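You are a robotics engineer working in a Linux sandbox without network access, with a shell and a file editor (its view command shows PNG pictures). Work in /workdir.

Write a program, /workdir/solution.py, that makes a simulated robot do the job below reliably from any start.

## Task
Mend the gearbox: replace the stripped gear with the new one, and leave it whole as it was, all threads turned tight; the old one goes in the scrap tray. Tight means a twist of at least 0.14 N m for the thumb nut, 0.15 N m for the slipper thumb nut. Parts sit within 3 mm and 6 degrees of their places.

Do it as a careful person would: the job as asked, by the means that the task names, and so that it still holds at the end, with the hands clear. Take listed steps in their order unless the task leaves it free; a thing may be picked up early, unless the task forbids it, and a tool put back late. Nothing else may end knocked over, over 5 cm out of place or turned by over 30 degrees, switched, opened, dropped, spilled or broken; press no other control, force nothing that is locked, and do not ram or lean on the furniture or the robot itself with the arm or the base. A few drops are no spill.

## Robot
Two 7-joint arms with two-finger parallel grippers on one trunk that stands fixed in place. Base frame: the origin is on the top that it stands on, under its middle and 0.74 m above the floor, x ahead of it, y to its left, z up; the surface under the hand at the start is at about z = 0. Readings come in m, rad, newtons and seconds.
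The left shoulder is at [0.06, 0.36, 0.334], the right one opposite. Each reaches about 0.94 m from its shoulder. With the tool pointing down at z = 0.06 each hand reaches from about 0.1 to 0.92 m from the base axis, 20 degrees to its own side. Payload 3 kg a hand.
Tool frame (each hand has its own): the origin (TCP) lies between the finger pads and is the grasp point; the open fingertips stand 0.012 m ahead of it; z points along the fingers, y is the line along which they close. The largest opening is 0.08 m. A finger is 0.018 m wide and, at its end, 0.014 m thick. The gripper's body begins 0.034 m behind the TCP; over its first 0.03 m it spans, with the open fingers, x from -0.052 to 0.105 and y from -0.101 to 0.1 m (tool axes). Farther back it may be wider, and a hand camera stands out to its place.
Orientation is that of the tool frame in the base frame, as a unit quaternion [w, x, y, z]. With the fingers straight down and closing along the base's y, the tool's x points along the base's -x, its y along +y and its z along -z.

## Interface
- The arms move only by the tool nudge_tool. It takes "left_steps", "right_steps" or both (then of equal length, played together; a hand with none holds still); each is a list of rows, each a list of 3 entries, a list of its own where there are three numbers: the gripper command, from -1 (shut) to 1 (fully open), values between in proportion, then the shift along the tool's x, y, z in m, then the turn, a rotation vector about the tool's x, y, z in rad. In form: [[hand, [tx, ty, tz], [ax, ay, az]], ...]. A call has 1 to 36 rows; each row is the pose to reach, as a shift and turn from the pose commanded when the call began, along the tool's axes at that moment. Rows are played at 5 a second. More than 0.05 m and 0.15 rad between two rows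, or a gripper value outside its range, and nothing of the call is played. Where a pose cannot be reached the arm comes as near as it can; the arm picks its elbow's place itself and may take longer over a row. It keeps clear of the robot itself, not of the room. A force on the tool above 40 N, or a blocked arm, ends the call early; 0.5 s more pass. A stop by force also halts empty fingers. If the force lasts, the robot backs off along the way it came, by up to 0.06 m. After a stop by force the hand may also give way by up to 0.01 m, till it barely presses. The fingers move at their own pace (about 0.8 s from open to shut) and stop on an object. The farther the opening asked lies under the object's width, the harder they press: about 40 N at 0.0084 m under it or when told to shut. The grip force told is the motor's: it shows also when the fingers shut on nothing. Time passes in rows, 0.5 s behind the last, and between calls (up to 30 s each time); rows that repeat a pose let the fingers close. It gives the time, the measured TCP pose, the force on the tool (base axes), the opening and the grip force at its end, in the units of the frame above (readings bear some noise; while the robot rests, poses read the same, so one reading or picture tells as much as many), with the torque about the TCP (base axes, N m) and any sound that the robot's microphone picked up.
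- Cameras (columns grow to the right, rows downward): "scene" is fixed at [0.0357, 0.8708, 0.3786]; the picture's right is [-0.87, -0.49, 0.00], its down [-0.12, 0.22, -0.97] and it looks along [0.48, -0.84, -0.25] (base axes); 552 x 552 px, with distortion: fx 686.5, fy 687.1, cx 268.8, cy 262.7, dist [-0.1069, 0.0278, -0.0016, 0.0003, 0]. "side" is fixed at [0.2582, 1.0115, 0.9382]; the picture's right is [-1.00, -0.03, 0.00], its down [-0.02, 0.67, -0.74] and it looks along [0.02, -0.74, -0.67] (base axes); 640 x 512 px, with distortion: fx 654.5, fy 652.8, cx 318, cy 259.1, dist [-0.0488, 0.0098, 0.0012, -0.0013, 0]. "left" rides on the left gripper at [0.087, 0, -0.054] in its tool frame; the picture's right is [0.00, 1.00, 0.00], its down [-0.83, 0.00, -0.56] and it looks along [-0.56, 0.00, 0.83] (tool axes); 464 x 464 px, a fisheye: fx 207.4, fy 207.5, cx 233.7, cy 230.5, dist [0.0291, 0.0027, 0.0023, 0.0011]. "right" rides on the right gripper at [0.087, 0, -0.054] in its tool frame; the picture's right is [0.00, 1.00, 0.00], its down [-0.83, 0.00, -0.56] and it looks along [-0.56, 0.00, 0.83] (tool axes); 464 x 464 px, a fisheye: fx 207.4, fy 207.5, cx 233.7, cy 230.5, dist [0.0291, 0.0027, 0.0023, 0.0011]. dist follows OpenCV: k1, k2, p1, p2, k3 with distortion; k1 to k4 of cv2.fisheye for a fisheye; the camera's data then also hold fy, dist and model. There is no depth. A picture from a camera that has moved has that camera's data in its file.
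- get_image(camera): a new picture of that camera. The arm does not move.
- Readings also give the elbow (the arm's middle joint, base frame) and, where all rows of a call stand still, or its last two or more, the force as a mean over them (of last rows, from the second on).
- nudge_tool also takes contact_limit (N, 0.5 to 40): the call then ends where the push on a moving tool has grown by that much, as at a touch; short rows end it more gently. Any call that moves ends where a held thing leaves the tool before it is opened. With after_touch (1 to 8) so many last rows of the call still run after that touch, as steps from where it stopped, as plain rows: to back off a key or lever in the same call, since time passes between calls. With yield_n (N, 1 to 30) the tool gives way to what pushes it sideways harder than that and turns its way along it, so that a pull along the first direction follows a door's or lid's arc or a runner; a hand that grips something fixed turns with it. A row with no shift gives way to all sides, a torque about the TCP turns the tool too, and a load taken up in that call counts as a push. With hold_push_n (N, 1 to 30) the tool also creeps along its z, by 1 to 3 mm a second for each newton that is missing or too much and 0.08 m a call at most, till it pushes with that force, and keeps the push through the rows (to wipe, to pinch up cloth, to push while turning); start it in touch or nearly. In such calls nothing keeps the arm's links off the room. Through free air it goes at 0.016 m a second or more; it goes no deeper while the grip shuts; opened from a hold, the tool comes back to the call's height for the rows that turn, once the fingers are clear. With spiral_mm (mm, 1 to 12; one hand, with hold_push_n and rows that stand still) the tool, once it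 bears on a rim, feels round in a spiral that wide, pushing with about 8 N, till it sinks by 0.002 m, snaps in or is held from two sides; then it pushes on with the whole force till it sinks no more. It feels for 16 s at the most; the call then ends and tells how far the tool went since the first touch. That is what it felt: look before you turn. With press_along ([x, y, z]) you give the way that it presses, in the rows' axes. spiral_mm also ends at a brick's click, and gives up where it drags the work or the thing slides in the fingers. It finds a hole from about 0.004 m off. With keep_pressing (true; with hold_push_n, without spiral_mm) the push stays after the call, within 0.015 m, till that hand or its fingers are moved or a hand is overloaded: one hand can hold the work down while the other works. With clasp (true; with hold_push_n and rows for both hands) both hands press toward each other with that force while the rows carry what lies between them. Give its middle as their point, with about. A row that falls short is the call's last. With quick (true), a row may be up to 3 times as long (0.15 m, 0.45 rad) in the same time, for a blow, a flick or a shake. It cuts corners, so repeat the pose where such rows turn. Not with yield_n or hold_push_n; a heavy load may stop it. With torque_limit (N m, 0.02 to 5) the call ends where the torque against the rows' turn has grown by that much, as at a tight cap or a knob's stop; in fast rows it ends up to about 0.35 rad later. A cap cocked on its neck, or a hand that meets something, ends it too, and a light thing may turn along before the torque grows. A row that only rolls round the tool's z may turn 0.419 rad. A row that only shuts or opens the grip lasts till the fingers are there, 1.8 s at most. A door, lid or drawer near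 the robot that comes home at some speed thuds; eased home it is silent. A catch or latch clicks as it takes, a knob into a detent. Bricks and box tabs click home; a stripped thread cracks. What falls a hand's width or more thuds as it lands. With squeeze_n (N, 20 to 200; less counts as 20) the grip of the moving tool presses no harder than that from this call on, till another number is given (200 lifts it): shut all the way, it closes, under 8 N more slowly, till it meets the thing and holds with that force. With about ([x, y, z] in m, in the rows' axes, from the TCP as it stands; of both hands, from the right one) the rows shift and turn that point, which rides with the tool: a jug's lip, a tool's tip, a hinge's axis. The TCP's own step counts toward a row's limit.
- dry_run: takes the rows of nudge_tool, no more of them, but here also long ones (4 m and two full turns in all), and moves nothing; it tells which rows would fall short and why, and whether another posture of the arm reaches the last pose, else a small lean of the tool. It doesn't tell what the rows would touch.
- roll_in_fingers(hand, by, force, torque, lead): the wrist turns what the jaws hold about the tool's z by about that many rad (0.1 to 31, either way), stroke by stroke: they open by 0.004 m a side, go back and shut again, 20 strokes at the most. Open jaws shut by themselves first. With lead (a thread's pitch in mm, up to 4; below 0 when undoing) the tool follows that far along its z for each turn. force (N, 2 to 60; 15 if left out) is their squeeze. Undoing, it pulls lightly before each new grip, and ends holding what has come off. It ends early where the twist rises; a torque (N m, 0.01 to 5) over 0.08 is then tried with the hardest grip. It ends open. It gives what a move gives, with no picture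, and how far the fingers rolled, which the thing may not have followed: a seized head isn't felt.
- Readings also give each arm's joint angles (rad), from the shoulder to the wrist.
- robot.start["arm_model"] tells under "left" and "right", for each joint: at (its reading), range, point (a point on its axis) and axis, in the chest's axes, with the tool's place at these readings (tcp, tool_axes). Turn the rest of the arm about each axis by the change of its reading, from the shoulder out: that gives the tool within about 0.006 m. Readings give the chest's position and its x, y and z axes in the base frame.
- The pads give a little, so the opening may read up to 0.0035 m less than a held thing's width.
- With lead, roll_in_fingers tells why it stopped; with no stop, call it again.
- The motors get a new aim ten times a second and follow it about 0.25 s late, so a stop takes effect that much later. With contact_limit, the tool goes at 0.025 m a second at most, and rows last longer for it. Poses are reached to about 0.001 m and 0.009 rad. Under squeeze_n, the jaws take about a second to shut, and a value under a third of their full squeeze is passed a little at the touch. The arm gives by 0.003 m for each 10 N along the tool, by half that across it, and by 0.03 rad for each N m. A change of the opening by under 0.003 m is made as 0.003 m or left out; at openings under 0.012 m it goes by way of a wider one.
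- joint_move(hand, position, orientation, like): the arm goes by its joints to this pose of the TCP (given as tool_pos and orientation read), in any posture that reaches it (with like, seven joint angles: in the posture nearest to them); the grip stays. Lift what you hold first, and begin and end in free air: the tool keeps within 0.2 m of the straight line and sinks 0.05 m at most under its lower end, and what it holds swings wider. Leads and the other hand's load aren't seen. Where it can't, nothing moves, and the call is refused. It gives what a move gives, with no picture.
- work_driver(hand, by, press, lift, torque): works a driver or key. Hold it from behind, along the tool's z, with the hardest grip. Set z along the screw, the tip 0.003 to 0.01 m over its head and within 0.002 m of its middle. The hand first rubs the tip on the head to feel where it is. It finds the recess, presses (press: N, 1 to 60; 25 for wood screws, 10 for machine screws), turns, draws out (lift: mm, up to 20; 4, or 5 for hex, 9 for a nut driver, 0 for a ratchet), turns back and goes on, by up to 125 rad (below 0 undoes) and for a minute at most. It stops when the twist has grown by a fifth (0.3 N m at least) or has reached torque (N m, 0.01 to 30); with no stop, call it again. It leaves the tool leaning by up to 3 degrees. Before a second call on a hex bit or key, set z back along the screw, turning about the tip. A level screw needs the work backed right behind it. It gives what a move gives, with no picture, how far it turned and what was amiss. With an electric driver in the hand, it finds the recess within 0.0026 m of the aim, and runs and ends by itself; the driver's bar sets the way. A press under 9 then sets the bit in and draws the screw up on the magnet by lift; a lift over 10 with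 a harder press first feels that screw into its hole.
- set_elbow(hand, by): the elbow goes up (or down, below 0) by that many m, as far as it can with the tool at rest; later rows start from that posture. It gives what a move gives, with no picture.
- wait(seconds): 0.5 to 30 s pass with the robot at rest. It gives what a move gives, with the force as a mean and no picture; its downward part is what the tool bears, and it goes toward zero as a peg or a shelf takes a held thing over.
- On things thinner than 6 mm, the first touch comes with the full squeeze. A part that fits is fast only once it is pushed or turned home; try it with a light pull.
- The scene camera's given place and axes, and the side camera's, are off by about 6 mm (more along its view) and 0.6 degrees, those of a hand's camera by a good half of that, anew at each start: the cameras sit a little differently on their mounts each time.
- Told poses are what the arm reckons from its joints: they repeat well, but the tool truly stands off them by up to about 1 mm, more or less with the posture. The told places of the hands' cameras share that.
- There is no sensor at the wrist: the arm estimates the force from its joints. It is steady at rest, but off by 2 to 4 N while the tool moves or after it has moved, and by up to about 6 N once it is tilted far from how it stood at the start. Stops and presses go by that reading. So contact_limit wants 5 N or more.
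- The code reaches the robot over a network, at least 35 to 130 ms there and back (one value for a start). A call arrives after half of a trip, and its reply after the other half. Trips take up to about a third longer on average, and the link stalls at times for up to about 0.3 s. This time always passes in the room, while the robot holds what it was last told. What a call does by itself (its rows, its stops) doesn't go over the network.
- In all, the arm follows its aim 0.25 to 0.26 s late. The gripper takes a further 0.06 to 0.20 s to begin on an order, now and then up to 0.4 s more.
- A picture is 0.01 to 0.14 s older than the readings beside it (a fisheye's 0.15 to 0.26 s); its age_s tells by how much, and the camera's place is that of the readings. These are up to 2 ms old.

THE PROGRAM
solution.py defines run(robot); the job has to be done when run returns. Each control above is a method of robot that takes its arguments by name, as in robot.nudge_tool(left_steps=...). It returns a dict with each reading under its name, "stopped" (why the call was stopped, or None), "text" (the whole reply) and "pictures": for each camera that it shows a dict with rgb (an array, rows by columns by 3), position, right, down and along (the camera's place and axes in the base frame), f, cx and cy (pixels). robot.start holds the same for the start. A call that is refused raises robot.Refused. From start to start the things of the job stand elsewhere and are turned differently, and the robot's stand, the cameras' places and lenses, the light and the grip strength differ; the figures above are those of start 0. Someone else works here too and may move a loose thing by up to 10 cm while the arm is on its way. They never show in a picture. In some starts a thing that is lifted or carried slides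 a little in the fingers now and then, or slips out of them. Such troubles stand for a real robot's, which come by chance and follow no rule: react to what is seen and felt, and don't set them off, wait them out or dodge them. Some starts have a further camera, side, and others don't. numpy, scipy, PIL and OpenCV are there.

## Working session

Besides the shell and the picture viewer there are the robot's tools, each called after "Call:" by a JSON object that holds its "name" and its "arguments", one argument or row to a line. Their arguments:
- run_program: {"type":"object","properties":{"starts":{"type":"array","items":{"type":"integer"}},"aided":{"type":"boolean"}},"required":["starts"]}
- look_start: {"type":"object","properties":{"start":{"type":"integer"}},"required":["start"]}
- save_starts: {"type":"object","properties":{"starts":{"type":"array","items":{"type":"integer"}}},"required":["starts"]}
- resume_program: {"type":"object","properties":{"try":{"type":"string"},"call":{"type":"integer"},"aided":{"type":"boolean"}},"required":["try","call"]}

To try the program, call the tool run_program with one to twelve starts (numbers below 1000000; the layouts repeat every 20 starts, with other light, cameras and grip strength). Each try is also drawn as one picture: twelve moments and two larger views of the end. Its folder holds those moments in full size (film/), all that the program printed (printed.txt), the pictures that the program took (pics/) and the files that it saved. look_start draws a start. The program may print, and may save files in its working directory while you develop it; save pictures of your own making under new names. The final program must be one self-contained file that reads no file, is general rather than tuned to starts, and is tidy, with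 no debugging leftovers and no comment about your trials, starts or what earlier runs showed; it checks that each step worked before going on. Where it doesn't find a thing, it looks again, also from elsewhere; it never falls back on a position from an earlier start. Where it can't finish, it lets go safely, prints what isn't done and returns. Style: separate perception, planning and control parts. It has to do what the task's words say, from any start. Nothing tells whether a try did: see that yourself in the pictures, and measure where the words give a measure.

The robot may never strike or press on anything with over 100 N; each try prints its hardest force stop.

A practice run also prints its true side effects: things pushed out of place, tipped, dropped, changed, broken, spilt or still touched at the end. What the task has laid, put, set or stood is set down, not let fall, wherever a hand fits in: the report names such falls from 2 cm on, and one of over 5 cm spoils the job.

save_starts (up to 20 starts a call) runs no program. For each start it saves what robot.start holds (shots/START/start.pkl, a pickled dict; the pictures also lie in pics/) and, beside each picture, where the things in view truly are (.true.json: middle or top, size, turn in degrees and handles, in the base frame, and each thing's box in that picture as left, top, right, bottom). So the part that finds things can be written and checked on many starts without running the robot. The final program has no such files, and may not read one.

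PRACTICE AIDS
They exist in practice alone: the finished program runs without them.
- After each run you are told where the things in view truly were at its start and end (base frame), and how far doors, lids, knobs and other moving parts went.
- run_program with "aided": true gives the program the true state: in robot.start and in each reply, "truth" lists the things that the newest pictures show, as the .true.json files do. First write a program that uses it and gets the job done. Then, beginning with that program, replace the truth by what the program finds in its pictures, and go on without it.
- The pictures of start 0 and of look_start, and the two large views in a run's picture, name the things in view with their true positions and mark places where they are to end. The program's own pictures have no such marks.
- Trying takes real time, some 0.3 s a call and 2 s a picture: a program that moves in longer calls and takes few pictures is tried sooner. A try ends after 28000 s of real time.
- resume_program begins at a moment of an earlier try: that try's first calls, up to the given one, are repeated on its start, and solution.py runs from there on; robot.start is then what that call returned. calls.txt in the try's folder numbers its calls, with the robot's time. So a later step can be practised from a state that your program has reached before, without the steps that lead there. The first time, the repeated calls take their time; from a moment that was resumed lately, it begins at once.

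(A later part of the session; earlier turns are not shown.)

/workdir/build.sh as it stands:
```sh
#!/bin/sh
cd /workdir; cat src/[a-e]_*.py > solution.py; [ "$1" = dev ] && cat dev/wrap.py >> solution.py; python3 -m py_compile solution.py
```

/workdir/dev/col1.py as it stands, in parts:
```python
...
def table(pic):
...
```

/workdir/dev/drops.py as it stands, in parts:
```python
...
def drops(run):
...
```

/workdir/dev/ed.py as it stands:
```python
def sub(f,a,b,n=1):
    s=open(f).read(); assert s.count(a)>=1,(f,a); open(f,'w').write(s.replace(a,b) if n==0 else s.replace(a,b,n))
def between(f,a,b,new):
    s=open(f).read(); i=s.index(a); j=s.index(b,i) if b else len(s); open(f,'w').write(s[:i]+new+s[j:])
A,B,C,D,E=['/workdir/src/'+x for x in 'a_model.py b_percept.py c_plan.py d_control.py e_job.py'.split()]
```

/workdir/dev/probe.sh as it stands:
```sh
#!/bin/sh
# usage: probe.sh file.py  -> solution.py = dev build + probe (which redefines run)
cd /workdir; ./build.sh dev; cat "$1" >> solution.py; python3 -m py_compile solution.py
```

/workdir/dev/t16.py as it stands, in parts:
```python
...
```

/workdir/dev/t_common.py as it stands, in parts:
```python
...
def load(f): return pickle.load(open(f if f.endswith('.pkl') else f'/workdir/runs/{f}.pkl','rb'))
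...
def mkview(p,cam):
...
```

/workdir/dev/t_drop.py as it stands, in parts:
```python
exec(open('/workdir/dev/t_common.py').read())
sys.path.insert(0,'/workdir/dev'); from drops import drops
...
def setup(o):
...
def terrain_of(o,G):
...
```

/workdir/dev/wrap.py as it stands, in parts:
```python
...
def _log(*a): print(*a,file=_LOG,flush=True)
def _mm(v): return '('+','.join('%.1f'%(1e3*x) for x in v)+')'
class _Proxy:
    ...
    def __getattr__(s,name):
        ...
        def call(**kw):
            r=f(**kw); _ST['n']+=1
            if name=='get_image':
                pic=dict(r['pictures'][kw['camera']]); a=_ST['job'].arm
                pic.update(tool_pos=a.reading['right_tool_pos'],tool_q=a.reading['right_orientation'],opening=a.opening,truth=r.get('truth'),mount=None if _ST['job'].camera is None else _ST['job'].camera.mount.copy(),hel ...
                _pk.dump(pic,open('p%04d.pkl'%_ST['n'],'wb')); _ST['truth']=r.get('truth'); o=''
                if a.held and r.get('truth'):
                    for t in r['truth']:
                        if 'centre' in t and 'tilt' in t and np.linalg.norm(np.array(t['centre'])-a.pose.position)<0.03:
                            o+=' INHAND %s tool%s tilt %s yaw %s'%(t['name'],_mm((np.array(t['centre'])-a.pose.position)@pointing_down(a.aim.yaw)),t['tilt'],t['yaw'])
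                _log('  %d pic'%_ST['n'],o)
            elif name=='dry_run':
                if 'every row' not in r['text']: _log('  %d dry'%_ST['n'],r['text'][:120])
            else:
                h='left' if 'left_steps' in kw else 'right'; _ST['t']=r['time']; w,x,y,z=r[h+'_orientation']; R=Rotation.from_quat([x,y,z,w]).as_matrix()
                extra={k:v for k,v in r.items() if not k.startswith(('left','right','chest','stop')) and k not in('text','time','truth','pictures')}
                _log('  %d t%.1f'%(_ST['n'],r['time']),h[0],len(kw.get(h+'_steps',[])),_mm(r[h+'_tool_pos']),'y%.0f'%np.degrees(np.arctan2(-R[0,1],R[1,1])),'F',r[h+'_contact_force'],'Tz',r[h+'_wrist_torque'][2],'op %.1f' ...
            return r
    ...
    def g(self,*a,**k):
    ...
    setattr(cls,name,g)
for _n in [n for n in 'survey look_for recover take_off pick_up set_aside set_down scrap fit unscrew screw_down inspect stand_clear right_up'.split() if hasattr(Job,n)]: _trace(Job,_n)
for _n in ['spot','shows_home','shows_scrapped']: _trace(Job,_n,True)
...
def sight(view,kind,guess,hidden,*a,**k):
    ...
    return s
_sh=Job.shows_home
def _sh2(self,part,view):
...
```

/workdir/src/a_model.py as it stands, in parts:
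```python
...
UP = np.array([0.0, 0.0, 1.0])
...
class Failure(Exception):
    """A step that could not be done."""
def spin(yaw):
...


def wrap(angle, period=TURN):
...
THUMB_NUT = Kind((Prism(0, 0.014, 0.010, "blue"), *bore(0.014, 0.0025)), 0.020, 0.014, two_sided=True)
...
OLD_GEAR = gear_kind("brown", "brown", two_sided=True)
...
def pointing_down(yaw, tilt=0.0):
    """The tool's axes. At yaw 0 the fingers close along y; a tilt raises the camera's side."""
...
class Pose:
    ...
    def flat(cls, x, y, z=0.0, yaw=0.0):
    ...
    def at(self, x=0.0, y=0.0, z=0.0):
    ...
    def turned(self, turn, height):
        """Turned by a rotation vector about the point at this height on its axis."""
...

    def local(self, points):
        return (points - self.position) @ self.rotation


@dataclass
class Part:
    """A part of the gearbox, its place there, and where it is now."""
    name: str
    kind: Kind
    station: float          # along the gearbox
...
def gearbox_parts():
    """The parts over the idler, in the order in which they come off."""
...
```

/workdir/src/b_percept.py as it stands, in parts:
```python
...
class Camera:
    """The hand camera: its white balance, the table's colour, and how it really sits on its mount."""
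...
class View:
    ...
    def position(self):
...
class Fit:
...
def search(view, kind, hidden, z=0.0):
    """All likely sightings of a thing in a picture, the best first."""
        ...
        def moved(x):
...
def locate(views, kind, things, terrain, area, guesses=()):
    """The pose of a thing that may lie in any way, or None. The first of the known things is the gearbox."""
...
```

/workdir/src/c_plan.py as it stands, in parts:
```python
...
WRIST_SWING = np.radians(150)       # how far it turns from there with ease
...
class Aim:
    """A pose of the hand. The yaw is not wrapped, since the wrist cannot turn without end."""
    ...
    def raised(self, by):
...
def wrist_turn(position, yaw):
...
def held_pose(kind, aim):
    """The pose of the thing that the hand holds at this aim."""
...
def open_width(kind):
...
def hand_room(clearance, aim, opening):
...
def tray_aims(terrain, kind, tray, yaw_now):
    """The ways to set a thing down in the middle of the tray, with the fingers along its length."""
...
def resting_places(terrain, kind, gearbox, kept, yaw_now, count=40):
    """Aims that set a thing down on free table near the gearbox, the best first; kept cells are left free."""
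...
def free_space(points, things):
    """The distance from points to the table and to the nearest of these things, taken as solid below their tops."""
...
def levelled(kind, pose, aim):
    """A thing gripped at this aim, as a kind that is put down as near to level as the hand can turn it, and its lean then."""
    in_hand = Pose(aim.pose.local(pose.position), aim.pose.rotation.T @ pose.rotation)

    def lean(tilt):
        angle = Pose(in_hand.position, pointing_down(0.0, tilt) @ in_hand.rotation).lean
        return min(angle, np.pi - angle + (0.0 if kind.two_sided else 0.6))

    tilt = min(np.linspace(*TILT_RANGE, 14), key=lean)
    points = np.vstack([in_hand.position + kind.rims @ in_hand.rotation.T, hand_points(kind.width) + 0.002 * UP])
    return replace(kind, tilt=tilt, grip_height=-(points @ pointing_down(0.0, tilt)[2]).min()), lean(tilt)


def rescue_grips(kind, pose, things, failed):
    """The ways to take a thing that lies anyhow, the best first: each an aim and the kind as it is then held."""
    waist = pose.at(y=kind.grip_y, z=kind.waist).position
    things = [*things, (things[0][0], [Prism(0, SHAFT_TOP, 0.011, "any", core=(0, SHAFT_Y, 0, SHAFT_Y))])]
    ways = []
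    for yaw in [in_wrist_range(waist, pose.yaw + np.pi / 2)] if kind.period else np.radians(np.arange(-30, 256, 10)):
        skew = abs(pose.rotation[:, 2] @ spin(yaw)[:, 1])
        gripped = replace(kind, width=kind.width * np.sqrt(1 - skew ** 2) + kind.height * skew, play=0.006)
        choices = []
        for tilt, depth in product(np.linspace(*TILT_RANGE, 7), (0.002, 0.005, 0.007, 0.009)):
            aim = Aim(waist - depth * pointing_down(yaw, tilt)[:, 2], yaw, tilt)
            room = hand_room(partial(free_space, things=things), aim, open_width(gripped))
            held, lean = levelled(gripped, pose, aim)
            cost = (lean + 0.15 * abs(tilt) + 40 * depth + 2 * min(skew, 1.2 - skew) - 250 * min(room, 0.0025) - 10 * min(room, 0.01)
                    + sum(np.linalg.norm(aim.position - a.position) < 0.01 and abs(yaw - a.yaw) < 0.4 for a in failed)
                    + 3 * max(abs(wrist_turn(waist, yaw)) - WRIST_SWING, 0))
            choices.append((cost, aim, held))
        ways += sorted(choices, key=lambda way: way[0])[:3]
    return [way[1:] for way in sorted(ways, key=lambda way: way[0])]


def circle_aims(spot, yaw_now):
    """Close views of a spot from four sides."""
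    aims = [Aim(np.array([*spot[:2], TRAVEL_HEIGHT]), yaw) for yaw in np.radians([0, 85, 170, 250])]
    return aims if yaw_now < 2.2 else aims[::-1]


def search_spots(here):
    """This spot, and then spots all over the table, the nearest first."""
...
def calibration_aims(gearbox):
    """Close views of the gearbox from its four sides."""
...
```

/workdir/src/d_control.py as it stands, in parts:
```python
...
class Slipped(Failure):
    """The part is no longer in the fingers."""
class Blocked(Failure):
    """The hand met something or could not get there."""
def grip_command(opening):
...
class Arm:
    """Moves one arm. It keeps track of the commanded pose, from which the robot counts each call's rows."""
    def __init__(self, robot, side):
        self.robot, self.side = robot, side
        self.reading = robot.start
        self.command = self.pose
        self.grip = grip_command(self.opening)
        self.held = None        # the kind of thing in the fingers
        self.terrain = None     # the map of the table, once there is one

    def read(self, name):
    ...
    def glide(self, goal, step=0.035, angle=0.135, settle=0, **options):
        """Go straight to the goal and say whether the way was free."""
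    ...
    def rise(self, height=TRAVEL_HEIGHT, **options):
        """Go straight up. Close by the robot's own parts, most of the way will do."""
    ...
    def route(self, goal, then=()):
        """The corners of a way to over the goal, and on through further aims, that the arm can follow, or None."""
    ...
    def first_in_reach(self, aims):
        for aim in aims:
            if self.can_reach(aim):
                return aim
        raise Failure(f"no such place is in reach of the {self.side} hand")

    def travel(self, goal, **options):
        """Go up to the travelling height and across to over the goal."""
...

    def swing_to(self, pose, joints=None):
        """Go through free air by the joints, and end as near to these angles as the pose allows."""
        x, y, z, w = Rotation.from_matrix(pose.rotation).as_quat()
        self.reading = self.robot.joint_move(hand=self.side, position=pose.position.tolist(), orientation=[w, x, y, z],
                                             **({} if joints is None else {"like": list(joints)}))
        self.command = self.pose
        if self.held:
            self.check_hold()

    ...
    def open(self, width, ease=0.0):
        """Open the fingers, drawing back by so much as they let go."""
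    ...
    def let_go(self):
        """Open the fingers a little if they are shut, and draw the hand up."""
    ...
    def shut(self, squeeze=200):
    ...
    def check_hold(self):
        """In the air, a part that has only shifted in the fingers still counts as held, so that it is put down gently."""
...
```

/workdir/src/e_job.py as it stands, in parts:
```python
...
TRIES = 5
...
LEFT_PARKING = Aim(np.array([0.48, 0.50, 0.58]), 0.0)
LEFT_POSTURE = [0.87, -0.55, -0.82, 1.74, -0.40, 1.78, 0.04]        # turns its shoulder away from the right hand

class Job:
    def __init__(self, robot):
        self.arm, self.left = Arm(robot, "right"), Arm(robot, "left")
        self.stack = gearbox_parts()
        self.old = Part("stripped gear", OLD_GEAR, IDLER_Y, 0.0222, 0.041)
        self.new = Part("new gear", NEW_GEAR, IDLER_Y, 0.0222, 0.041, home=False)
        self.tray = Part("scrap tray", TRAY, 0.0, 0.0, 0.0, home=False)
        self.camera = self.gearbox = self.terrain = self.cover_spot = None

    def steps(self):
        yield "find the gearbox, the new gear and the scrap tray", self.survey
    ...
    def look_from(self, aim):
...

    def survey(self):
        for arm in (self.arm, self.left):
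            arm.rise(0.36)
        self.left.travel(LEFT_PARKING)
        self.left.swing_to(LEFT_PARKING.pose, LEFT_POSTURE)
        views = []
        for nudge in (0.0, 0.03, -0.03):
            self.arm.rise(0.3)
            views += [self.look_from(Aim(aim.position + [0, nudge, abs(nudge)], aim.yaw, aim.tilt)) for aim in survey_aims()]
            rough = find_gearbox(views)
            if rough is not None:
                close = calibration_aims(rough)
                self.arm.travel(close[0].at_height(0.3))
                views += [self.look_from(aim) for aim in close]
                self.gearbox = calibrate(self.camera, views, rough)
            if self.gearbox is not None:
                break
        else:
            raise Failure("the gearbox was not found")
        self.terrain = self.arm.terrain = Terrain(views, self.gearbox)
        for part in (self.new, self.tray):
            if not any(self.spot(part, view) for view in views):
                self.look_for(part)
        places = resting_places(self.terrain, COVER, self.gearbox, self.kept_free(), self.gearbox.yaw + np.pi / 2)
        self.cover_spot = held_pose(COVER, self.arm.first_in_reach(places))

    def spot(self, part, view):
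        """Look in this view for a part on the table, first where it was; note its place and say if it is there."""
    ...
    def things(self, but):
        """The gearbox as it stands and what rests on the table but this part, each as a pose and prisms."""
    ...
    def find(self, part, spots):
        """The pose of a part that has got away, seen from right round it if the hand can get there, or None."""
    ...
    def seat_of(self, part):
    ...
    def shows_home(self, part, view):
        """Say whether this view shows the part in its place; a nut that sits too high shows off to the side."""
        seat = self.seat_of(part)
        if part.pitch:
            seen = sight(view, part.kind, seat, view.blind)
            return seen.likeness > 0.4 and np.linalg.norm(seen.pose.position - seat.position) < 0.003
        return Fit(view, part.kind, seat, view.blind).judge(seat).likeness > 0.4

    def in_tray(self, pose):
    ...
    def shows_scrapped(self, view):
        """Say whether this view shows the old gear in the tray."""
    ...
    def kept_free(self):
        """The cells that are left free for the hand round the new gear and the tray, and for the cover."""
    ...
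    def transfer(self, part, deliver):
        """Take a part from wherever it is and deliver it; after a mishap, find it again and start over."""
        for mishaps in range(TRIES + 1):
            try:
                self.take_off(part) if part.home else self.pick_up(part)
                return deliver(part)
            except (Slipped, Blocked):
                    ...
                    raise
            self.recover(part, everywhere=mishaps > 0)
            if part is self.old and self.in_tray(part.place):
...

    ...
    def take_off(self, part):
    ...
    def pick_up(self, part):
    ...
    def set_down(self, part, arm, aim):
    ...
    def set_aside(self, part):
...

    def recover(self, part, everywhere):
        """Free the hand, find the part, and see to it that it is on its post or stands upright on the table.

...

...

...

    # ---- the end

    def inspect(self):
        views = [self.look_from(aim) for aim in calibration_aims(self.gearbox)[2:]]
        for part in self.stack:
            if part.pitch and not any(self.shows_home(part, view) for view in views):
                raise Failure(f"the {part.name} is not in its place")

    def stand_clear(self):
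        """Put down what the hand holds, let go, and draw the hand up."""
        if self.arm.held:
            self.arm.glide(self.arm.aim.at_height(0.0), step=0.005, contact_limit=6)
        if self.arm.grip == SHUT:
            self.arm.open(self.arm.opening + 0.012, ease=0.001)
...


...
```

```bash
cd /workdir && cat > /tmp/e8.py <<'EOF'
import sys; sys.path.insert(0,'/workdir/dev')
from ed import *
sub(A,'''    def local(self, points):
        return (points - self.position) @ self.rotation
''','''    def local(self, points):
        return (points - self.position) @ self.rotation

    def seen_from(self, frame):
        return Pose(frame.local(self.position), frame.rotation.T @ self.rotation)

    def carried_by(self, frame):
        return Pose(frame.at(*self.position).position, frame.rotation @ self.rotation)
''')
sub(C,'in_hand = Pose(aim.pose.local(pose.position), aim.pose.rotation.T @ pose.rotation)','in_hand = pose.seen_from(aim.pose)')
sub(C,'''def circle_aims(''','''def taking_grip(kind, pose, giving):
    """The pose in which the other hand takes an upturned thing from the hand at the giving pose, and the kind as then held.

    It comes from the opposite side, with its fingers across the giver's or, on a long thing, beside them.
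    """
    held = replace(kind, tilt=0.0, grip_height=max(kind.waist + 0.007, 0.014), grip_y=kind.grip_y - 0.022 * bool(kind.period))
    axes = np.diag([1.0, -1.0, -1.0]) @ spin(0.0 if kind.period else np.pi / 2)
    return Pose(pose.at(y=held.grip_y, z=kind.waist + 0.007).position, giving.rotation @ axes), held


def circle_aims(''')
sub(D,'''        self.command = self.pose
        if self.held:
            self.check_hold()

    def advance''','''        self.command = self.pose

    def advance''')
sub(D,'''    def swing_to(self, pose, joints=None):''','''    def swing_to(self, pose, joints):''')
sub(D,'''position=pose.position.tolist(), orientation=[w, x, y, z],
                                             **({} if joints is None else {"like": list(joints)}))''','''position=pose.position.tolist(), orientation=[w, x, y, z], like=joints)''')
sub(D,'raise Failure(f"no such place is in reach','raise Blocked(f"no such place is in reach')
sub(E,'''

class Job:''','''MEETING = Aim(np.array([0.45, 0.0, 0.35]), -np.pi / 2, np.pi / 2)    # of the right hand when it passes a part to the left
MEETING_POSTURE = [0.4, -0.09, 0.0, 2.51, 1.9, 1.3, 0.0]
APART = {"right": Aim(np.array([0.48, -0.28, 0.35]), 0.0), "left": Aim(np.array([0.45, 0.30, 0.33]), 0.0)}
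APART_POSTURE = [0.1, -0.4, 0.0, 2.45, 0.0, 1.1, 0.1]


class Job:''')
sub(E,'''        for arm in (self.arm, self.left):
            arm.rise(0.36)
        self.left.travel(LEFT_PARKING)
        self.left.swing_to(LEFT_PARKING.pose, LEFT_POSTURE)
''','''        self.arm.rise(0.36)
        self.park_left()
''')
sub(E,'''    def survey(self):''','''    def park_left(self):
        self.left.let_go()
        self.left.rise(0.36)
        self.left.travel(LEFT_PARKING)
        self.left.swing_to(LEFT_PARKING.pose, LEFT_POSTURE)

    def survey(self):''')
sub(E,'self.recover(part, everywhere=mishaps > 0)','self.recover(part, mishaps)')
between(E,'    def recover(','    # ---- the end','''    def recover(self, part, earlier_mishaps):
        """Free the hand, find the part, and see to it that it is on its post or stands upright on the table.

        A part that is not seen is next felt for at its place in the gearbox.
        """
        tried = []
        for _ in range(2 * TRIES):
            try:
                if self.arm.held:
                    self.set_aside(part)
                self.arm.let_go()
                spots = search_spots((part.place or self.arm.pose).position)
                self.moved(part, None)
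                pose = self.find(part, spots if earlier_mishaps or tried else spots[:1])
                part.home = pose is None or self.on_post(part, pose)
                if part.home:
                    return None
                if part is self.old and self.in_tray(pose):
                    return self.moved(part, pose)
                if self.stands_free(part, pose) and (tried or earlier_mishaps < 2):
                    return self.moved(part, Pose.flat(*pose.position[:2], 0.0, pose.yaw))
                self.rescue(part, pose, tried)
            except (Slipped, Blocked):
                continue
        raise Failure(f"the {part.name} could not be set upright")

    def on_post(self, part, pose):
        off = self.seat_of(part).local(pose.position)
        return np.linalg.norm(off[:2]) < 0.004 and pose.lean < 0.17 and -0.004 < off[2] < (0.012 if part.pitch else 0.004)

    def stands_free(self, part, pose):
        """Say whether a part stands upright on the table, clear of the other things."""
        outline = (pose.position + part.kind.rims @ pose.rotation.T) * [1, 1, 0] + 0.007 * UP
        return pose.lean < 0.17 and abs(pose.position[2]) < 0.0035 and free_space(outline, self.things(part)).min() > 0.006

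    def rescue(self, part, pose, tried):
        """Take a part that lies anyhow, in a way that lets it be put down nearer to upright."""
        upturned = pose.lean > np.pi - 0.17 and abs(pose.position[2] - part.kind.height) < 0.0035
        if upturned:
            pose = Pose(np.array([*pose.position[:2], part.kind.height]), pointing_down(pose.yaw))
        ways = rescue_grips(part.kind, pose, self.things(part), tried)
        aim = self.arm.first_in_reach(aim for aim, _ in ways)
        kind = next(kind for other, kind in ways if other is aim)
        tried.append(aim)
        self.arm.grip = grip_command(open_width(kind))
        self.arm.travel(aim)
        self.arm.glide(aim, step=0.005, contact_limit=8)
        self.arm.shut()
        if self.arm.opening < 0.008:
            raise Slipped(f"the fingers missed the {part.name}")
        self.arm.held, in_hand = replace(kind, width=self.arm.opening), pose.seen_from(self.arm.pose)
        if not self.arm.glide(self.arm.aim.raised(0.02), step=0.005, contact_limit=15):
            self.arm.held = None
            raise Blocked(f"the {part.name} is caught")
        if upturned:
            self.turn_over(part, in_hand)

    def turn_over(self, part, in_hand):
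        """Pass an upturned part to the left hand, which can put it down the right way up."""
        right, left = self.arm, self.left
        right.rise(0.3)
        right.swing_to(MEETING.pose, MEETING_POSTURE)
        taking, kind = taking_grip(part.kind, in_hand.carried_by(right.pose), right.pose)
        left.open(open_width(kind))
        left.swing_to(taking.at(z=-0.1), MEETING_POSTURE)
        left.advance(0.1, contact_limit=10)
        left.shut()
        if abs(left.opening - right.opening) < 0.004:
            left.held = kind
        (right if left.held else left).open(open_width(kind))
        left.advance(-0.1)
        for arm in (right, left):
            arm.swing_to(APART[arm.side].pose, APART_POSTURE)
        try:
            if left.held:
                aim = left.first_in_reach(resting_places(self.terrain, kind, self.gearbox, self.kept_free(), 0.0))
                left.travel(aim)
                self.set_down(part, left, aim)
        finally:
            self.park_left()

''')
sub(E,'self.terrain = self.arm.terrain = Terrain','self.terrain = self.arm.terrain = self.left.terrain = Terrain')
between(E,'    def inspect(self):','    def stand_clear','''    def inspect(self):
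        """Look once more at the nuts, which hold all else, and into the tray."""
        views = [self.look_from(aim) for aim in calibration_aims(self.gearbox)[2:]]
        for part in self.stack:
            if part.pitch and not any(self.shows_home(part, view) for view in views):
                raise Failure(f"the {part.name} is not in its place")
        aims = tray_aims(self.terrain, OLD_GEAR, self.tray.place, self.arm.aim.yaw)
        if not any(self.shows_scrapped(self.look_from(aim)) for aim in aims if self.arm.route(aim)):
            raise Failure("the stripped gear is not seen in the scrap tray")

''')
EOF
python3 /tmp/e8.py; ./build.sh
python3 - <<'EOF'
s=open('/workdir/dev/wrap.py').read()
s=s.replace("inspect stand_clear right_up'","inspect stand_clear rescue turn_over'")
s=s.replace("h='left' if 'left_steps' in kw else 'right';","h='left' if 'left_steps' in kw or kw.get('hand')=='left' else 'right';")
s=s.replace("held=next((k for k,v in globals().items() if v is a.held and k.isupper()),None) if a.held else None","held=next((k for k,v in globals().items() if isinstance(v,Kind) and v.prisms is a.held.prisms and k.isupper()),None) if a.held else None")
s=s.replace("_ST['truth']=r.get('truth'); o=''","_ST['truth']=r.get('truth'); _ST.setdefault('T',[]).append(r.get('truth') or []); o=''")
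s=s.replace("_sh=Job.shows_home","""_lr=Job.look_round
def _lr2(self,part,spot):
    _ST['T']=[]; n0=_ST['n']; t0=_tm.process_time(); p=_lr(self,part,spot)
    nm={'spur gear':'slipper spur gear'}.get(part.name,'thumb nut' if part.kind is THUMB_NUT else part.name)
    T={(tuple(np.round(t['centre'],3).tolist()),t['tilt']) for TT in _ST['T'] for t in TT if t['name']==nm and 'tilt' in t}
    _log('LOC',part.name,'at',_mm(spot[:2]),'calls',n0,_ST['n'],'->',p and (_mm(p.at(z=part.kind.height/2).position),round(np.degrees(p.lean))),'truth',T,'cpu%.0f'%(_tm.process_time()-t0)); return p
Job.look_round=_lr2
_sh=Job.shows_home""")
open('/workdir/dev/wrap.py','w').write(s)
EOF
cat > /tmp/r.py <<'EOF'
exec(open('/workdir/dev/t_drop.py').read())
D=drops('022')
for i in map(int,sys.argv[1:]):
    o=D[i]; V,k,things=setup(o); t=o['truth']; t0=time.time()
    P=locate(V,k,things,terrain_of(o,things[0][0]),[(c-0.17,c+0.17) for c in o['at'][:2]]); t1=time.time()
    if P is None: print(i,None); continue
    W=rescue_grips(k,P,things,[]); print(i,o['part'][:12],t['centre'],t['tilt'],'lean %.0f'%np.degrees(P.lean),'%.0fs %.0fs'%(t1-t0,time.time()-t1))
    for a,h in W[:2]: print('    yaw %.0f tilt %.0f z %.1f room %.1f -> tilt %.0f gh %.1f w %.1f lean %.0f'%(np.degrees(a.yaw),np.degrees(a.tilt),a.position[2]*1e3,1e3*hand_room(partial(free_space,things=things),a,open_width(h)),np.degrees(h.tilt),h.grip_height*1e3,h.width*1e3,np.degrees(levelled(h,P,a)[1])))
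EOF
python3 /tmp/r.py 1 3 5 8 14 > /tmp/o1 & python3 /tmp/r.py 21 23 25 27 36 15; wait; cat /tmp/o1
cat > /tmp/h.py <<'EOF'
import re,glob,numpy as np
exec(open('/workdir/dev/t_common.py').read())
for d in sorted(glob.glob('/workdir/runs/021_start*')):
    L=open(d+'/log.txt').read(); g=re.search(r'gearbox \((.*?)\) (\S+)',L); x,y,_=map(float,g[1].split(',')); G=Pose.flat(x/1e3,y/1e3,0,np.radians(float(g[2])))
    fs=sorted(glob.glob(d+'/p*.pkl')); cam=Camera(load(fs[0])); out=[]
    for f in fs[-32:]:
        p=load(f); cam.mount=p['mount']
        if p['held']: continue
        for part in gearbox_parts():
            if part.pitch and (p['tag'].endswith('screw_down '+part.name) or p['tag'].startswith('inspect')):
                v=mkview(p,cam); seat=G.at(y=part.station,z=part.seat); s=sight(v,part.kind,seat,v.blind); out.append('%s%.0f:%.1f L%.2f'%(p['tag'][0],part.station*1e3,1e3*np.linalg.norm(s.pose.position-seat.position),s.likeness))
    print(d[-7:],out)
EOF
python3 /tmp/h.py
```

```text
21 slipper thum [0.343, 0.076, 0.02] 90 lean 89 13s 4s
    yaw 160 tilt -9 z 24.8 room 3.6 -> tilt 45 gh 16.8 w 20.3 lean 76
    yaw 120 tilt -9 z 24.8 room 2.8 -> tilt 45 gh 17.0 w 22.4 lean 72
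23 pressure pla [0.208, 0.164, 0.005] 180 lean 178 24s 4s
    yaw 190 tilt 2 z 14.8 room 2.5 -> tilt 0 gh 14.6 w 36.1 lean 35
    yaw 0 tilt 2 z 14.8 room 2.5 -> tilt 5 gh 14.7 w 36.0 lean 36
25 inner slippe [0.361, 0.121, 0.013] 3 lean 3 26s 4s
    yaw 10 tilt 2 z 23.4 room 3.2 -> tilt 5 gh 14.7 w 40.1 lean 1
    yaw 20 tilt 2 z 25.4 room 3.8 -> tilt 5 gh 16.6 w 40.1 lean 1
27 thumb nut by [0.333, 0.097, 0.018] 90 lean 89 14s 4s
    yaw 90 tilt 2 z 19.3 room -4.7 -> tilt 45 gh 16.3 w 20.7 lean 45
    yaw 90 tilt -9 z 24.2 room -4.7 -> tilt 45 gh 16.4 w 20.7 lean 35
36 stripped gea [0.271, 0.174, 0.017] 0 lean 2 12s 3s
    yaw 200 tilt 2 z 23.0 room 2.7 -> tilt 5 gh 16.4 w 27.4 lean 2
    yaw 10 tilt 2 z 23.0 room 2.8 -> tilt 0 gh 16.3 w 27.5 lean 2
15 gear cover [0.212, 0.041, 0.011] 0 lean 1 47s 0s
    yaw 122 tilt 2 z 16.3 room 4.0 -> tilt 0 gh 18.2 w 41.5 lean 2
    yaw 122 tilt -9 z 16.2 room 2.9 -> tilt -10 gh 17.0 w 41.5 lean 1
1 slipper spri [0.374, 0.162, 0.007] 90 lean 87 15s 3s
    yaw 200 tilt -20 z 13.4 room -2.0 -> tilt 45 gh 16.3 w 14.1 lean 28
    yaw 190 tilt -9 z 13.8 room -0.2 -> tilt 45 gh 16.3 w 16.3 lean 40
3 spur gear [0.248, 0.134, 0.009] 11 lean 12 13s 4s
    yaw 180 tilt 34 z 17.0 room 2.1 -> tilt 20 gh 16.2 w 55.0 lean 2
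    yaw 0 tilt -20 z 18.1 room 1.9 -> tilt -10 gh 15.4 w 55.0 lean 2
5 thumb nut by [0.344, 0.28, 0.01] 90 lean 88 13s 3s
    yaw 250 tilt -20 z 18.2 room 2.0 -> tilt 45 gh 17.0 w 20.4 lean 27
    yaw 70 tilt 34 z 17.2 room 2.2 -> tilt -20 gh 20.0 w 20.4 lean 37
8 slipper thum [0.329, 0.165, 0.055] 0 lean 2 17s 4s
    yaw 70 tilt 2 z 64.3 room 4.0 -> tilt 0 gh 16.3 w 24.4 lean 2
    yaw 250 tilt 2 z 64.3 room 4.0 -> tilt 5 gh 16.5 w 24.4 lean 2
14 thumb nut by [0.284, 0.065, 0.015] 0 lean 5 11s 3s
    yaw 80 tilt -9 z 20.9 room 2.5 -> tilt -15 gh 15.9 w 20.0 lean 1
    yaw 80 tilt -20 z 18.7 room 2.5 -> tilt -20 gh 16.2 w 20.0 lean 5
start12 ['s-75:0.3 L0.93', 's75:0.5 L0.93', 's-34:0.1 L0.91', 'i-34:0.5 L0.94', 'i75:0.6 L0.86', 'i-75:0.4 L0.93', 'i-34:0.0 L0.90', 'i75:0.5 L0.86', 'i-75:0.5 L0.89']
start13 ['s-75:0.3 L0.93', 's75:0.7 L0.95', 's-34:0.4 L0.91', 'i-34:0.4 L0.93', 'i75:0.6 L0.86', 'i-75:0.2 L0.93', 'i-34:0.5 L0.84', 'i75:0.5 L0.86', 'i-75:0.6 L0.89']
_start6 ['s-75:0.5 L0.94', 's75:0.2 L0.95', 's-34:0.5 L0.92', 'i-34:0.5 L0.94', 'i75:0.2 L0.86', 'i-75:0.5 L0.92', 'i-34:0.4 L0.90', 'i75:0.8 L0.85', 'i-75:0.7 L0.87']
_start8 ['s-75:0.1 L0.93', 's75:0.2 L0.96', 's-34:0.3 L0.92', 'i-34:0.3 L0.90', 'i75:0.1 L0.83', 'i-75:0.5 L0.92', 'i-34:0.1 L0.85', 'i75:0.4 L0.83', 'i-75:0.4 L0.89']
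```

```bash
cd /workdir && cat > /tmp/e9.py <<'EOF'
import sys; sys.path.insert(0,'/workdir/dev')
from ed import *
sub(E,'np.linalg.norm(seen.pose.position - seat.position) < 0.003','np.linalg.norm(seen.pose.position - seat.position) < 0.0022')
between(C,'            cost = (lean + 0.15','            choices.append((cost','''            awkward = 0.15 * abs(tilt) + 40 * depth + 2 * min(skew, 1.2 - skew) + 3 * max(abs(wrist_turn(waist, yaw)) - WRIST_SWING, 0)
            cramped = -np.interp(room, (-0.05, 0.0, 0.0025, 0.01), (-30.0, 0.0, 0.6, 0.7))
            again = sum(np.linalg.norm(aim.position - a.position) < 0.01 and abs(yaw - a.yaw) < 0.4 for a in tried)
            cost = lean + awkward + cramped + again
''')
sub(C,'def rescue_grips(kind, pose, things, failed):','def rescue_grips(kind, pose, things, tried):')
sub(C,'''    axes = np.diag([1.0, -1.0, -1.0]) @ spin(0.0 if kind.period else np.pi / 2)
    return Pose(pose.at(y=held.grip_y, z=kind.waist + 0.007).position, giving.rotation @ axes), held
''','''    square = giving.turned(np.cross(giving.rotation[:, 2], pose.rotation[:, 2]), 0.0).rotation
    axes = square @ np.diag([1.0, -1.0, -1.0]) @ spin(0.0 if kind.period else np.pi / 2)
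    return Pose(pose.at(y=held.grip_y, z=kind.waist + 0.007).position, axes), held
''')
EOF
python3 /tmp/e9.py
cat > dev/p4.py <<'EOF'

# fault injection: flips by hand-over and deliberate drops
_rng=None; _PLAN={}
_glide=Arm.glide
def _g(self,goal,**k):
    J=_ST['job']; p=_PLAN.get('now')
    if p and self.held and self.side=='right' and self.height>0.125 and goal.position[2]>0.125:
        post=J.seat_of(p[0]).position[:2]; a,b=self.aim.position[:2],goal.position[:2]
        if np.linalg.norm(a-b)>0.03:
            S=[s for s in between(self.aim,goal,60) if abs(np.linalg.norm(s.position[:2]-post)-p[1])<0.006]
            if S:
                _PLAN['now']=None; held=self.held; _glide(self,S[0]); self.open(0.08); self.shut(); self.held=held; _log('INJECT drop',p[0].name,_mm(S[0].position)); self.check_hold()
    return _glide(self,goal,**k)
Arm.glide=_g
def _flip(J,part):
    k=part.kind; J.take_off(part) if part.home else J.pick_up(part)
    P=held_pose(k,J.arm.aim); P=P.turned(np.pi*P.rotation[:,1],k.waist); _log('INJECT flip',part.name)
    J.turn_over(part,P.seen_from(J.arm.pose)); J.recover(part,0)
_tr=Job.transfer
def _t(J,part,deliver):
    key=(part.name,'off' if part.home else 'on')
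    if key in _PLAN['flips']: _flip(J,part)
    _PLAN['now']=(part,_rng.uniform(0.008,0.06)) if key in _PLAN['drops'] else None
    try: return _tr(J,part,deliver)
    finally: _PLAN['now']=None
Job.transfer=_t
_sv=Job.survey
def _s(J):
    _sv(J)
    if _PLAN['first']: _flip(J,J.new)
Job.survey=_s
_run2=run
def run(robot):
    global _rng
    _rng=np.random.default_rng(int(abs(robot.start['left_tool_pos'][0])*1e4)+SEED)
    names=[p.name for p in gearbox_parts()]; keys=[(n,'off') for n in names+['stripped gear']]+[(n,'on') for n in names+['new gear']]
    _PLAN['drops']=[keys[i] for i in _rng.permutation(len(keys))[:NDROP]]
    _PLAN['flips']=[(['pressure plate','inner slipper plate','gear cover'][_rng.integers(3)],'off')] if FLIPS else []; _PLAN['first']=FLIPS>1
    _log('PLAN',_PLAN); _run2(robot)
SEED,NDROP,FLIPS=0,0,2
EOF
cp dev/p4.py /tmp/p.py; cat >> /tmp/p.py <<'EOF'
_steps=Job.steps
Job.steps=lambda J:list(_steps(J))[:1]
EOF
dev/probe.sh /tmp/p.py
```

```text
(no output)
```

Call:
{"name": "run_program", "arguments": {
  "starts": [0,5],
  "aided": true
}}

```text
start 0: the program ran to its end; ended at 69 s after 50 calls; force stops 0; side effects: none; picture: runs/023_start0/film.png
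truly, at the start (base frame, m): differential gear middle [0.31, 0.194, 0.034], turned -90.0 degrees; new gear middle [0.335, 0.323, 0.009], turned 172.0 degrees; gear cover middle [0.31, 0.165, 0.037], turned -90.0 degrees; inner slipper plate middle [0.31, 0.131, 0.053], turned -90.0 degrees; slipper spur gear middle [0.31, 0.131, 0.062], turned -90.0 degrees; pressure plate middle [0.31, 0.131, 0.071], turned -90.0 degrees; slipper spring middle [0.31, 0.131, 0.083], turned -90.0 degrees; thumb nut middle [0.31, 0.24, 0.055], turned -90.0 degrees; thumb nut middle [0.31, 0.09, 0.055], turned -90.0 degrees; slipper thumb nut middle [0.31, 0.131, 0.097], turned -90.0 degrees; scrap tray top [0.359, -0.05, 0.004], turned 129.0 degrees; gearbox leaflet middle [0.594, 0.205, 0.133], turned -85.0 degrees; orange t-shirt middle [0.601, 0.59, 0.039], its own corners (two of the hem, then the upper outer ends) [[0.681, 0.586, 0.006], [0.606, 0.567, 0.005], [0.584, 0.689, 0.005], [0.662, 0.517, 0.007]], the middle of its top edge [0.511, 0.643, 0.005], 17% lying open; laundry tub middle [0.61, 0.6, 0.045], turned -90.0 degrees; scrap tray middle [0.359, -0.05, 0.011], turned 129.0 degrees; red lead middle [0.425, -0.194, 0.003]
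truly, at the end (base frame, m): differential gear middle [0.31, 0.194, 0.034], turned -90.0 degrees; new gear middle [0.332, 0.32, 0.009], turned 172.0 degrees; gear cover middle [0.31, 0.165, 0.037], turned -90.0 degrees; inner slipper plate middle [0.31, 0.131, 0.053], turned -90.0 degrees; slipper spur gear middle [0.31, 0.131, 0.062], turned -90.0 degrees; pressure plate middle [0.31, 0.131, 0.071], turned -90.0 degrees; slipper spring middle [0.31, 0.131, 0.083], turned -90.0 degrees; thumb nut middle [0.31, 0.24, 0.055], turned -90.0 degrees; thumb nut middle [0.31, 0.09, 0.055], turned -90.0 degrees; slipper thumb nut middle [0.31, 0.131, 0.097], turned -90.0 degrees; scrap tray top [0.359, -0.05, 0.004], turned 129.0 degrees; gearbox leaflet middle [0.594, 0.205, 0.133], turned -85.0 degrees; orange t-shirt middle [0.601, 0.59, 0.039], its own corners (two of the hem, then the upper outer ends) [[0.681, 0.586, 0.006], [0.606, 0.567, 0.005], [0.584, 0.689, 0.005], [0.662, 0.517, 0.007]], the middle of its top edge [0.511, 0.643, 0.005], 17% lying open; scrap tray middle [0.359, -0.05, 0.011], turned 129.0 degrees; laundry tub middle [0.61, 0.6, 0.045], turned -90.0 degrees
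Stopped: it found no way there; nothing moved.
Not done: find the gearbox, the new gear and the scrap tray.

start 5: the program ran to its end; ended at 217 s after 125 calls; force stops 0; side effects: none; picture: runs/023_start5/film.png
truly, at the start (base frame, m): differential gear middle [0.31, 0.194, 0.034], turned -90.0 degrees; new gear middle [0.153, -0.083, 0.009], turned 113.0 degrees; gear cover middle [0.31, 0.165, 0.037], turned -90.0 degrees; slipper spur gear middle [0.31, 0.131, 0.062], turned -90.0 degrees; pressure plate middle [0.31, 0.131, 0.071], turned -90.0 degrees; slipper spring middle [0.31, 0.131, 0.083], turned -90.0 degrees; thumb nut middle [0.31, 0.24, 0.055], turned -90.0 degrees; thumb nut middle [0.31, 0.09, 0.055], turned -90.0 degrees; slipper thumb nut middle [0.31, 0.131, 0.097], turned -90.0 degrees; scrap tray top [0.164, 0.103, 0.004], turned -21.0 degrees; gearbox leaflet middle [0.546, 0.109, 0.133], turned -90.0 degrees; orange t-shirt middle [0.601, 0.59, 0.039], its own corners (two of the hem, then the upper outer ends) [[0.681, 0.586, 0.006], [0.606, 0.567, 0.005], [0.584, 0.689, 0.005], [0.662, 0.517, 0.007]], the middle of its top edge [0.511, 0.643, 0.005], 17% lying open; laundry tub middle [0.61, 0.6, 0.045], turned -90.0 degrees; red lead middle [0.425, -0.194, 0.003]
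truly, at the end (base frame, m): differential gear middle [0.31, 0.194, 0.034], turned -90.0 degrees; new gear middle [0.331, 0.009, 0.009], turned 22.0 degrees; gear cover middle [0.31, 0.165, 0.037], turned -90.0 degrees; slipper spur gear middle [0.31, 0.131, 0.062], turned -90.0 degrees; pressure plate middle [0.31, 0.131, 0.071], turned -90.0 degrees; slipper spring middle [0.31, 0.131, 0.083], turned -90.0 degrees; thumb nut middle [0.31, 0.24, 0.055], turned -90.0 degrees; thumb nut middle [0.31, 0.09, 0.055], turned -90.0 degrees; slipper thumb nut middle [0.31, 0.131, 0.097], turned -90.0 degrees; scrap tray top [0.164, 0.103, 0.004], turned -21.0 degrees; gearbox leaflet middle [0.546, 0.109, 0.133], turned -90.0 degrees; scrap tray middle [0.164, 0.103, 0.011], turned -21.0 degrees; black lead middle [0.335, -0.194, 0.003]; white lead middle [0.245, -0.194, 0.003]; red lead middle [0.425, -0.194, 0.003]; black plug middle [0.313, -0.27, 0.006], turned -179.0 degrees
The gearbox is mended and the stripped gear is in the scrap tray.
```

```bash
cd /workdir && grep -v "sight" runs/023_start0/log.txt | tail -12 | cut -c1-170; echo; grep -v "sight\|pic" runs/023_start5/log.txt | sed -n '/INJECT/,$p' | cut -c1-190 | head -90
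```

```text
  42 t51.2 r 1 (333.8,321.5,281.6) y45 F [0.5, 4.1, -1.6] Tz -0.01 op 25.9 g 40.0   
  43 t52.1 r 1 (332.6,321.6,290.2) y45 F [0.5, 2.8, -2.7] Tz 0.04 op 25.9 g 39.9   
  44 t53.0 r 1 (332.1,321.2,290.8) y45 F [-1.0, 1.6, -1.7] Tz 0.01 op 25.9 g 39.5   
!  turn_over new gear Refused it found no way there; nothing moved
> stand_clear  t53 real90
  45 t57.6 r 20 (332.0,321.4,192.7) y45 F [0.7, 1.8, -1.3] Tz 0.13 op 25.9 g 40.3 c  
  46 t62.2 r 20 (331.8,321.2,94.2) y45 F [0.8, 2.7, -2.7] Tz 0.1 op 25.9 g 40.1 c  
  47 t66.1 r 19 (332.1,320.9,20.1) y45 F [1.6, 1.2, -1.2] Tz 0.01 op 25.9 g 39.8 c STOP row 17 : the force on the tool changed by as much as was asked 
  48 t67.5 r 1 (332.2,320.8,20.8) y45 F [-0.1, 2.7, -1.8] Tz -0.05 op 37.9 g 0.2   
  49 t69.3 r 6 (333.1,321.3,220.0) y45 F [0.8, 2.4, -3.6] Tz 0.04 op 37.9 g 0.0   
gearbox (310.0,165.3,0.0) 0.1671845556937037 mount (0.2,-2.6,-2.7,7.9,-3.5,5.7)
END t69 real114

INJECT flip new gear
> turn_over new gear t54 real90
  42 t55.8 r 5 (153.6,-82.9,299.8) y-0 F [0.9, 1.3, -1.8] Tz 0.01 op 25.9 g 37.3   
  43 t59.1 r 0 (450.5,-0.4,349.5) y-90 F [-1.2, 2.6, 1.6] Tz -0.07 op 25.9 g 37.8 hpol  
  44 t60.4 l 1 (480.1,500.1,580.0) y0 F [-0.5, 1.3, 1.9] Tz 0.02 op 40.0 g 0.1   
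  45 t64.0 l 0 (451.2,115.4,318.8) y180 F [-1.8, 0.1, -0.5] Tz 0.44 op 40.0 g 0.0 hpol  
  46 t68.6 l 11 (450.5,18.2,344.2) y179 F [-1.1, 3.6, 0.4] Tz 0.54 op 40.0 g 0.0 c  
  47 t69.8 l 1 (450.6,18.2,344.1) y180 F [-0.9, 3.6, 0.2] Tz 0.59 op 26.3 g 37.6 s  
  48 t71.0 r 1 (450.1,-0.1,349.6) y-90 F [-0.5, 2.4, 0.4] Tz 0.0 op 40.0 g 0.0   
  49 t73.9 l 11 (451.0,115.6,319.3) y179 F [-0.8, 1.5, 0.7] Tz 0.52 op 26.3 g 38.0   
  50 t77.2 r 0 (480.2,-279.7,350.0) y0 F [0.4, 1.6, -1.0] Tz -0.05 op 40.0 g 0.1 hpol  
  51 t80.4 l 0 (450.5,300.3,329.8) y-0 F [-1.8, -0.1, 1.3] Tz 0.12 op 26.3 g 37.6 hpol  
  52 dry left hand would fall short: row 1, 2, 3 (row 1: joint 2, 4 at its end (1 is at the shoulder); short by 0.068 m and 0.0 r
  53 dry left hand would fall short: row 3, 4, 5 (row 3: joint 2, 4 at its end (1 is at the shoulder); short by 0.054 m and 0.0 r
  56 t84.8 l 12 (240.0,-0.2,132.9) y-0 F [0.5, -1.0, -0.7] Tz 0.26 op 26.3 g 37.8   
> set_down new gear t85 real139
  57 t86.0 l 3 (240.7,0.1,44.0) y0 F [-0.1, 0.7, 1.9] Tz 0.31 op 26.3 g 38.5   
  58 t88.3 l 7 (240.8,0.9,16.8) y0 F [-0.3, -0.1, -0.4] Tz 0.25 op 26.3 g 37.5 c STOP row 7 (left hand): the force on the tool changed by as much as was asked 
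  59 t89.6 l 1 (240.6,1.0,17.5) y0 F [-1.8, -0.2, -0.3] Tz 0.24 op 40.3 g 0.1   
  60 t91.0 l 4 (241.4,1.0,134.5) y0 F [-1.1, -1.3, 0.9] Tz 0.28 op 40.3 g 0.0   
  61 t93.1 l 7 (241.4,0.4,360.6) y0 F [0.4, -0.7, 1.2] Tz 0.25 op 40.3 g 0.0   
  63 t96.0 l 10 (481.5,498.5,579.1) y0 F [-1.6, -1.8, 2.5] Tz 0.09 op 40.3 g 0.0 q  
  64 t97.8 l 0 (480.2,500.3,580.1) y0 F [-2.5, 0.3, 1.5] Tz 0.19 op 40.3 g 0.0 hpol  
> recover new gear t98 real153
  67 t101.0 r 10 (238.9,-0.2,135.2) y0 F [-0.6, -0.7, 0.3] Tz -0.07 op 79.9 g 0.1 q  
  71 t104.0 r 7 (240.0,-0.6,134.5) y85 F [-1.0, -0.4, 0.2] Tz 0.05 op 79.9 g 0.2 q  
  75 t106.9 r 7 (240.1,-0.5,134.9) y170 F [-0.2, 0.6, 0.5] Tz 0.06 op 79.9 g 0.1 q  
LOC new gear at (240.0,0.0) calls 64 76 -> ('(239.7,2.0,8.2)', 172) truth {((0.24, 0.001, 0.009), 180)} cpu15
> rescue new gear t107 real180
  79 t125.5 r 3 (240.0,1.1,135.2) y-150 F [-0.1, 0.7, 0.6] Tz -0.15 op 39.2 g 0.0 q  
  80 t130.2 r 20 (239.7,1.5,38.7) y-150 F [-0.2, 0.1, 1.7] Tz -0.02 op 39.2 g 0.1 c  
  81 t131.8 r 5 (240.4,1.0,15.1) y-150 F [0.7, 0.5, 2.0] Tz -0.09 op 39.2 g 0.1 c  
  82 t132.8 r 1 (240.6,0.8,14.9) y-150 F [0.1, 0.2, 0.8] Tz -0.12 op 25.9 g 37.6 s  
  83 t134.2 r 4 (240.8,1.3,35.3) y-150 F [0.1, 0.3, -0.5] Tz -0.15 op 25.9 g 38.2 c  
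> turn_over new gear t134 real205
  84 t136.4 r 8 (241.3,0.0,300.2) y-150 F [-0.6, -0.4, -0.7] Tz 0.02 op 25.9 g 37.4   
  85 t143.6 r 0 (450.2,-0.6,349.8) y-90 F [-0.9, 2.1, 1.3] Tz -0.11 op 25.9 g 38.1 hpol  
  86 t144.4 l 1 (480.1,499.9,580.0) y0 F [-1.5, 0.7, 1.3] Tz 0.07 op 40.3 g 0.2   
  87 t148.1 l 0 (449.5,111.4,346.8) y174 F [-0.3, 2.4, 2.7] Tz 0.47 op 40.3 g 0.1 hpol  
  88 t152.6 l 11 (449.6,10.6,349.2) y171 F [-1.6, 3.3, 0.0] Tz 0.49 op 40.3 g 0.1 c  
  89 t153.6 l 1 (449.5,10.6,348.9) y-177 F [-1.7, 2.4, 0.7] Tz 0.5 op 25.9 g 38.0 s  
  90 t154.8 r 1 (450.0,-0.4,350.0) y-90 F [0.2, 1.6, 1.9] Tz 0.01 op 40.0 g 0.0   
  91 t157.7 l 11 (448.8,111.1,346.4) y-177 F [0.2, 0.2, -0.2] Tz 0.34 op 25.9 g 37.8   
  92 t161.0 r 0 (480.1,-279.7,350.0) y0 F [-0.3, 1.7, -0.9] Tz -0.18 op 40.0 g 0.0 hpol  
  93 t164.1 l 0 (450.0,300.6,330.0) y-0 F [-2.6, -0.2, -0.6] Tz 0.14 op 25.9 g 38.3 hpol  
  96 t167.2 l 8 (269.5,119.1,329.4) y-0 F [0.8, 1.3, 0.0] Tz 0.1 op 25.9 g 38.1   
  97 t169.4 l 8 (270.7,119.7,330.2) y60 F [-1.1, -0.3, 0.3] Tz 0.17 op 25.9 g 38.0   
  98 t172.1 l 7 (330.2,10.1,135.3) y60 F [-1.8, 0.2, 1.2] Tz 0.11 op 25.9 g 38.1   
> set_down new gear t172 real266
  99 t173.3 l 3 (330.9,10.1,44.6) y60 F [-2.0, 0.2, 0.7] Tz 0.25 op 25.9 g 37.8   
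  100 t175.4 l 7 (330.4,10.2,14.0) y60 F [-3.0, 3.2, 8.4] Tz 0.18 op 25.9 g 37.6 c  
  101 t176.7 l 1 (330.3,10.4,14.7) y60 F [-1.6, 2.2, 1.9] Tz 0.03 op 40.0 g 0.1   
  102 t178.1 l 4 (329.3,10.7,134.9) y60 F [-1.6, -0.5, -0.5] Tz 0.04 op 40.0 g 0.0   
  103 t180.2 l 7 (328.9,10.7,360.6) y60 F [-1.7, 1.7, 0.6] Tz 0.15 op 40.0 g 0.0   
  105 t183.0 l 10 (480.1,499.9,578.7) y-0 F [-1.0, -0.4, 1.2] Tz 0.27 op 40.0 g 0.0 q  
  106 t184.4 l 0 (480.2,499.7,580.2) y-0 F [-2.0, -0.6, 2.9] Tz 0.23 op 40.0 g 0.0 hpol  
  109 t187.6 r 10 (269.9,120.3,350.9) y-0 F [-0.5, -1.0, 0.2] Tz -0.03 op 79.9 g 0.0 q  
  110 t188.8 r 3 (270.4,120.0,349.5) y-0 F [-0.7, -0.4, 1.0] Tz 0.0 op 79.9 g 0.0 q  
  111 t190.8 r 7 (330.4,10.0,135.0) y-0 F [-0.4, 0.8, 0.4] Tz -0.03 op 79.9 g 0.1 q  
  115 t193.7 r 7 (330.2,10.5,134.9) y85 F [0.5, 1.3, -0.8] Tz 0.16 op 79.9 g 0.1 q  
  119 t196.7 r 7 (330.3,10.2,134.9) y170 F [-0.4, 0.4, 1.5] Tz 0.02 op 79.9 g 0.1 q  
  123 t199.7 r 7 (330.6,10.0,135.5) y-110 F [0.3, 1.3, 0.6] Tz 0.01 op 79.9 g 0.2 q  
LOC new gear at (330.0,10.0) calls 106 124 -> ('(331.0,9.8,8.7)', 3) truth {((0.331, 0.009, 0.009), 0)} cpu18
> stand_clear  t200 real324
  125 t217.1 r 3 (330.8,9.8,219.9) y-110 F [-0.3, 0.6, -1.4] Tz 0.05 op 79.9 g 0.0   
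gearbox (310.5,165.3,0.0) 0.07384693909871021 mount (-2.5,-0.9,-1.7,3.1,-6.1,-1.2)
END t217 real338
```

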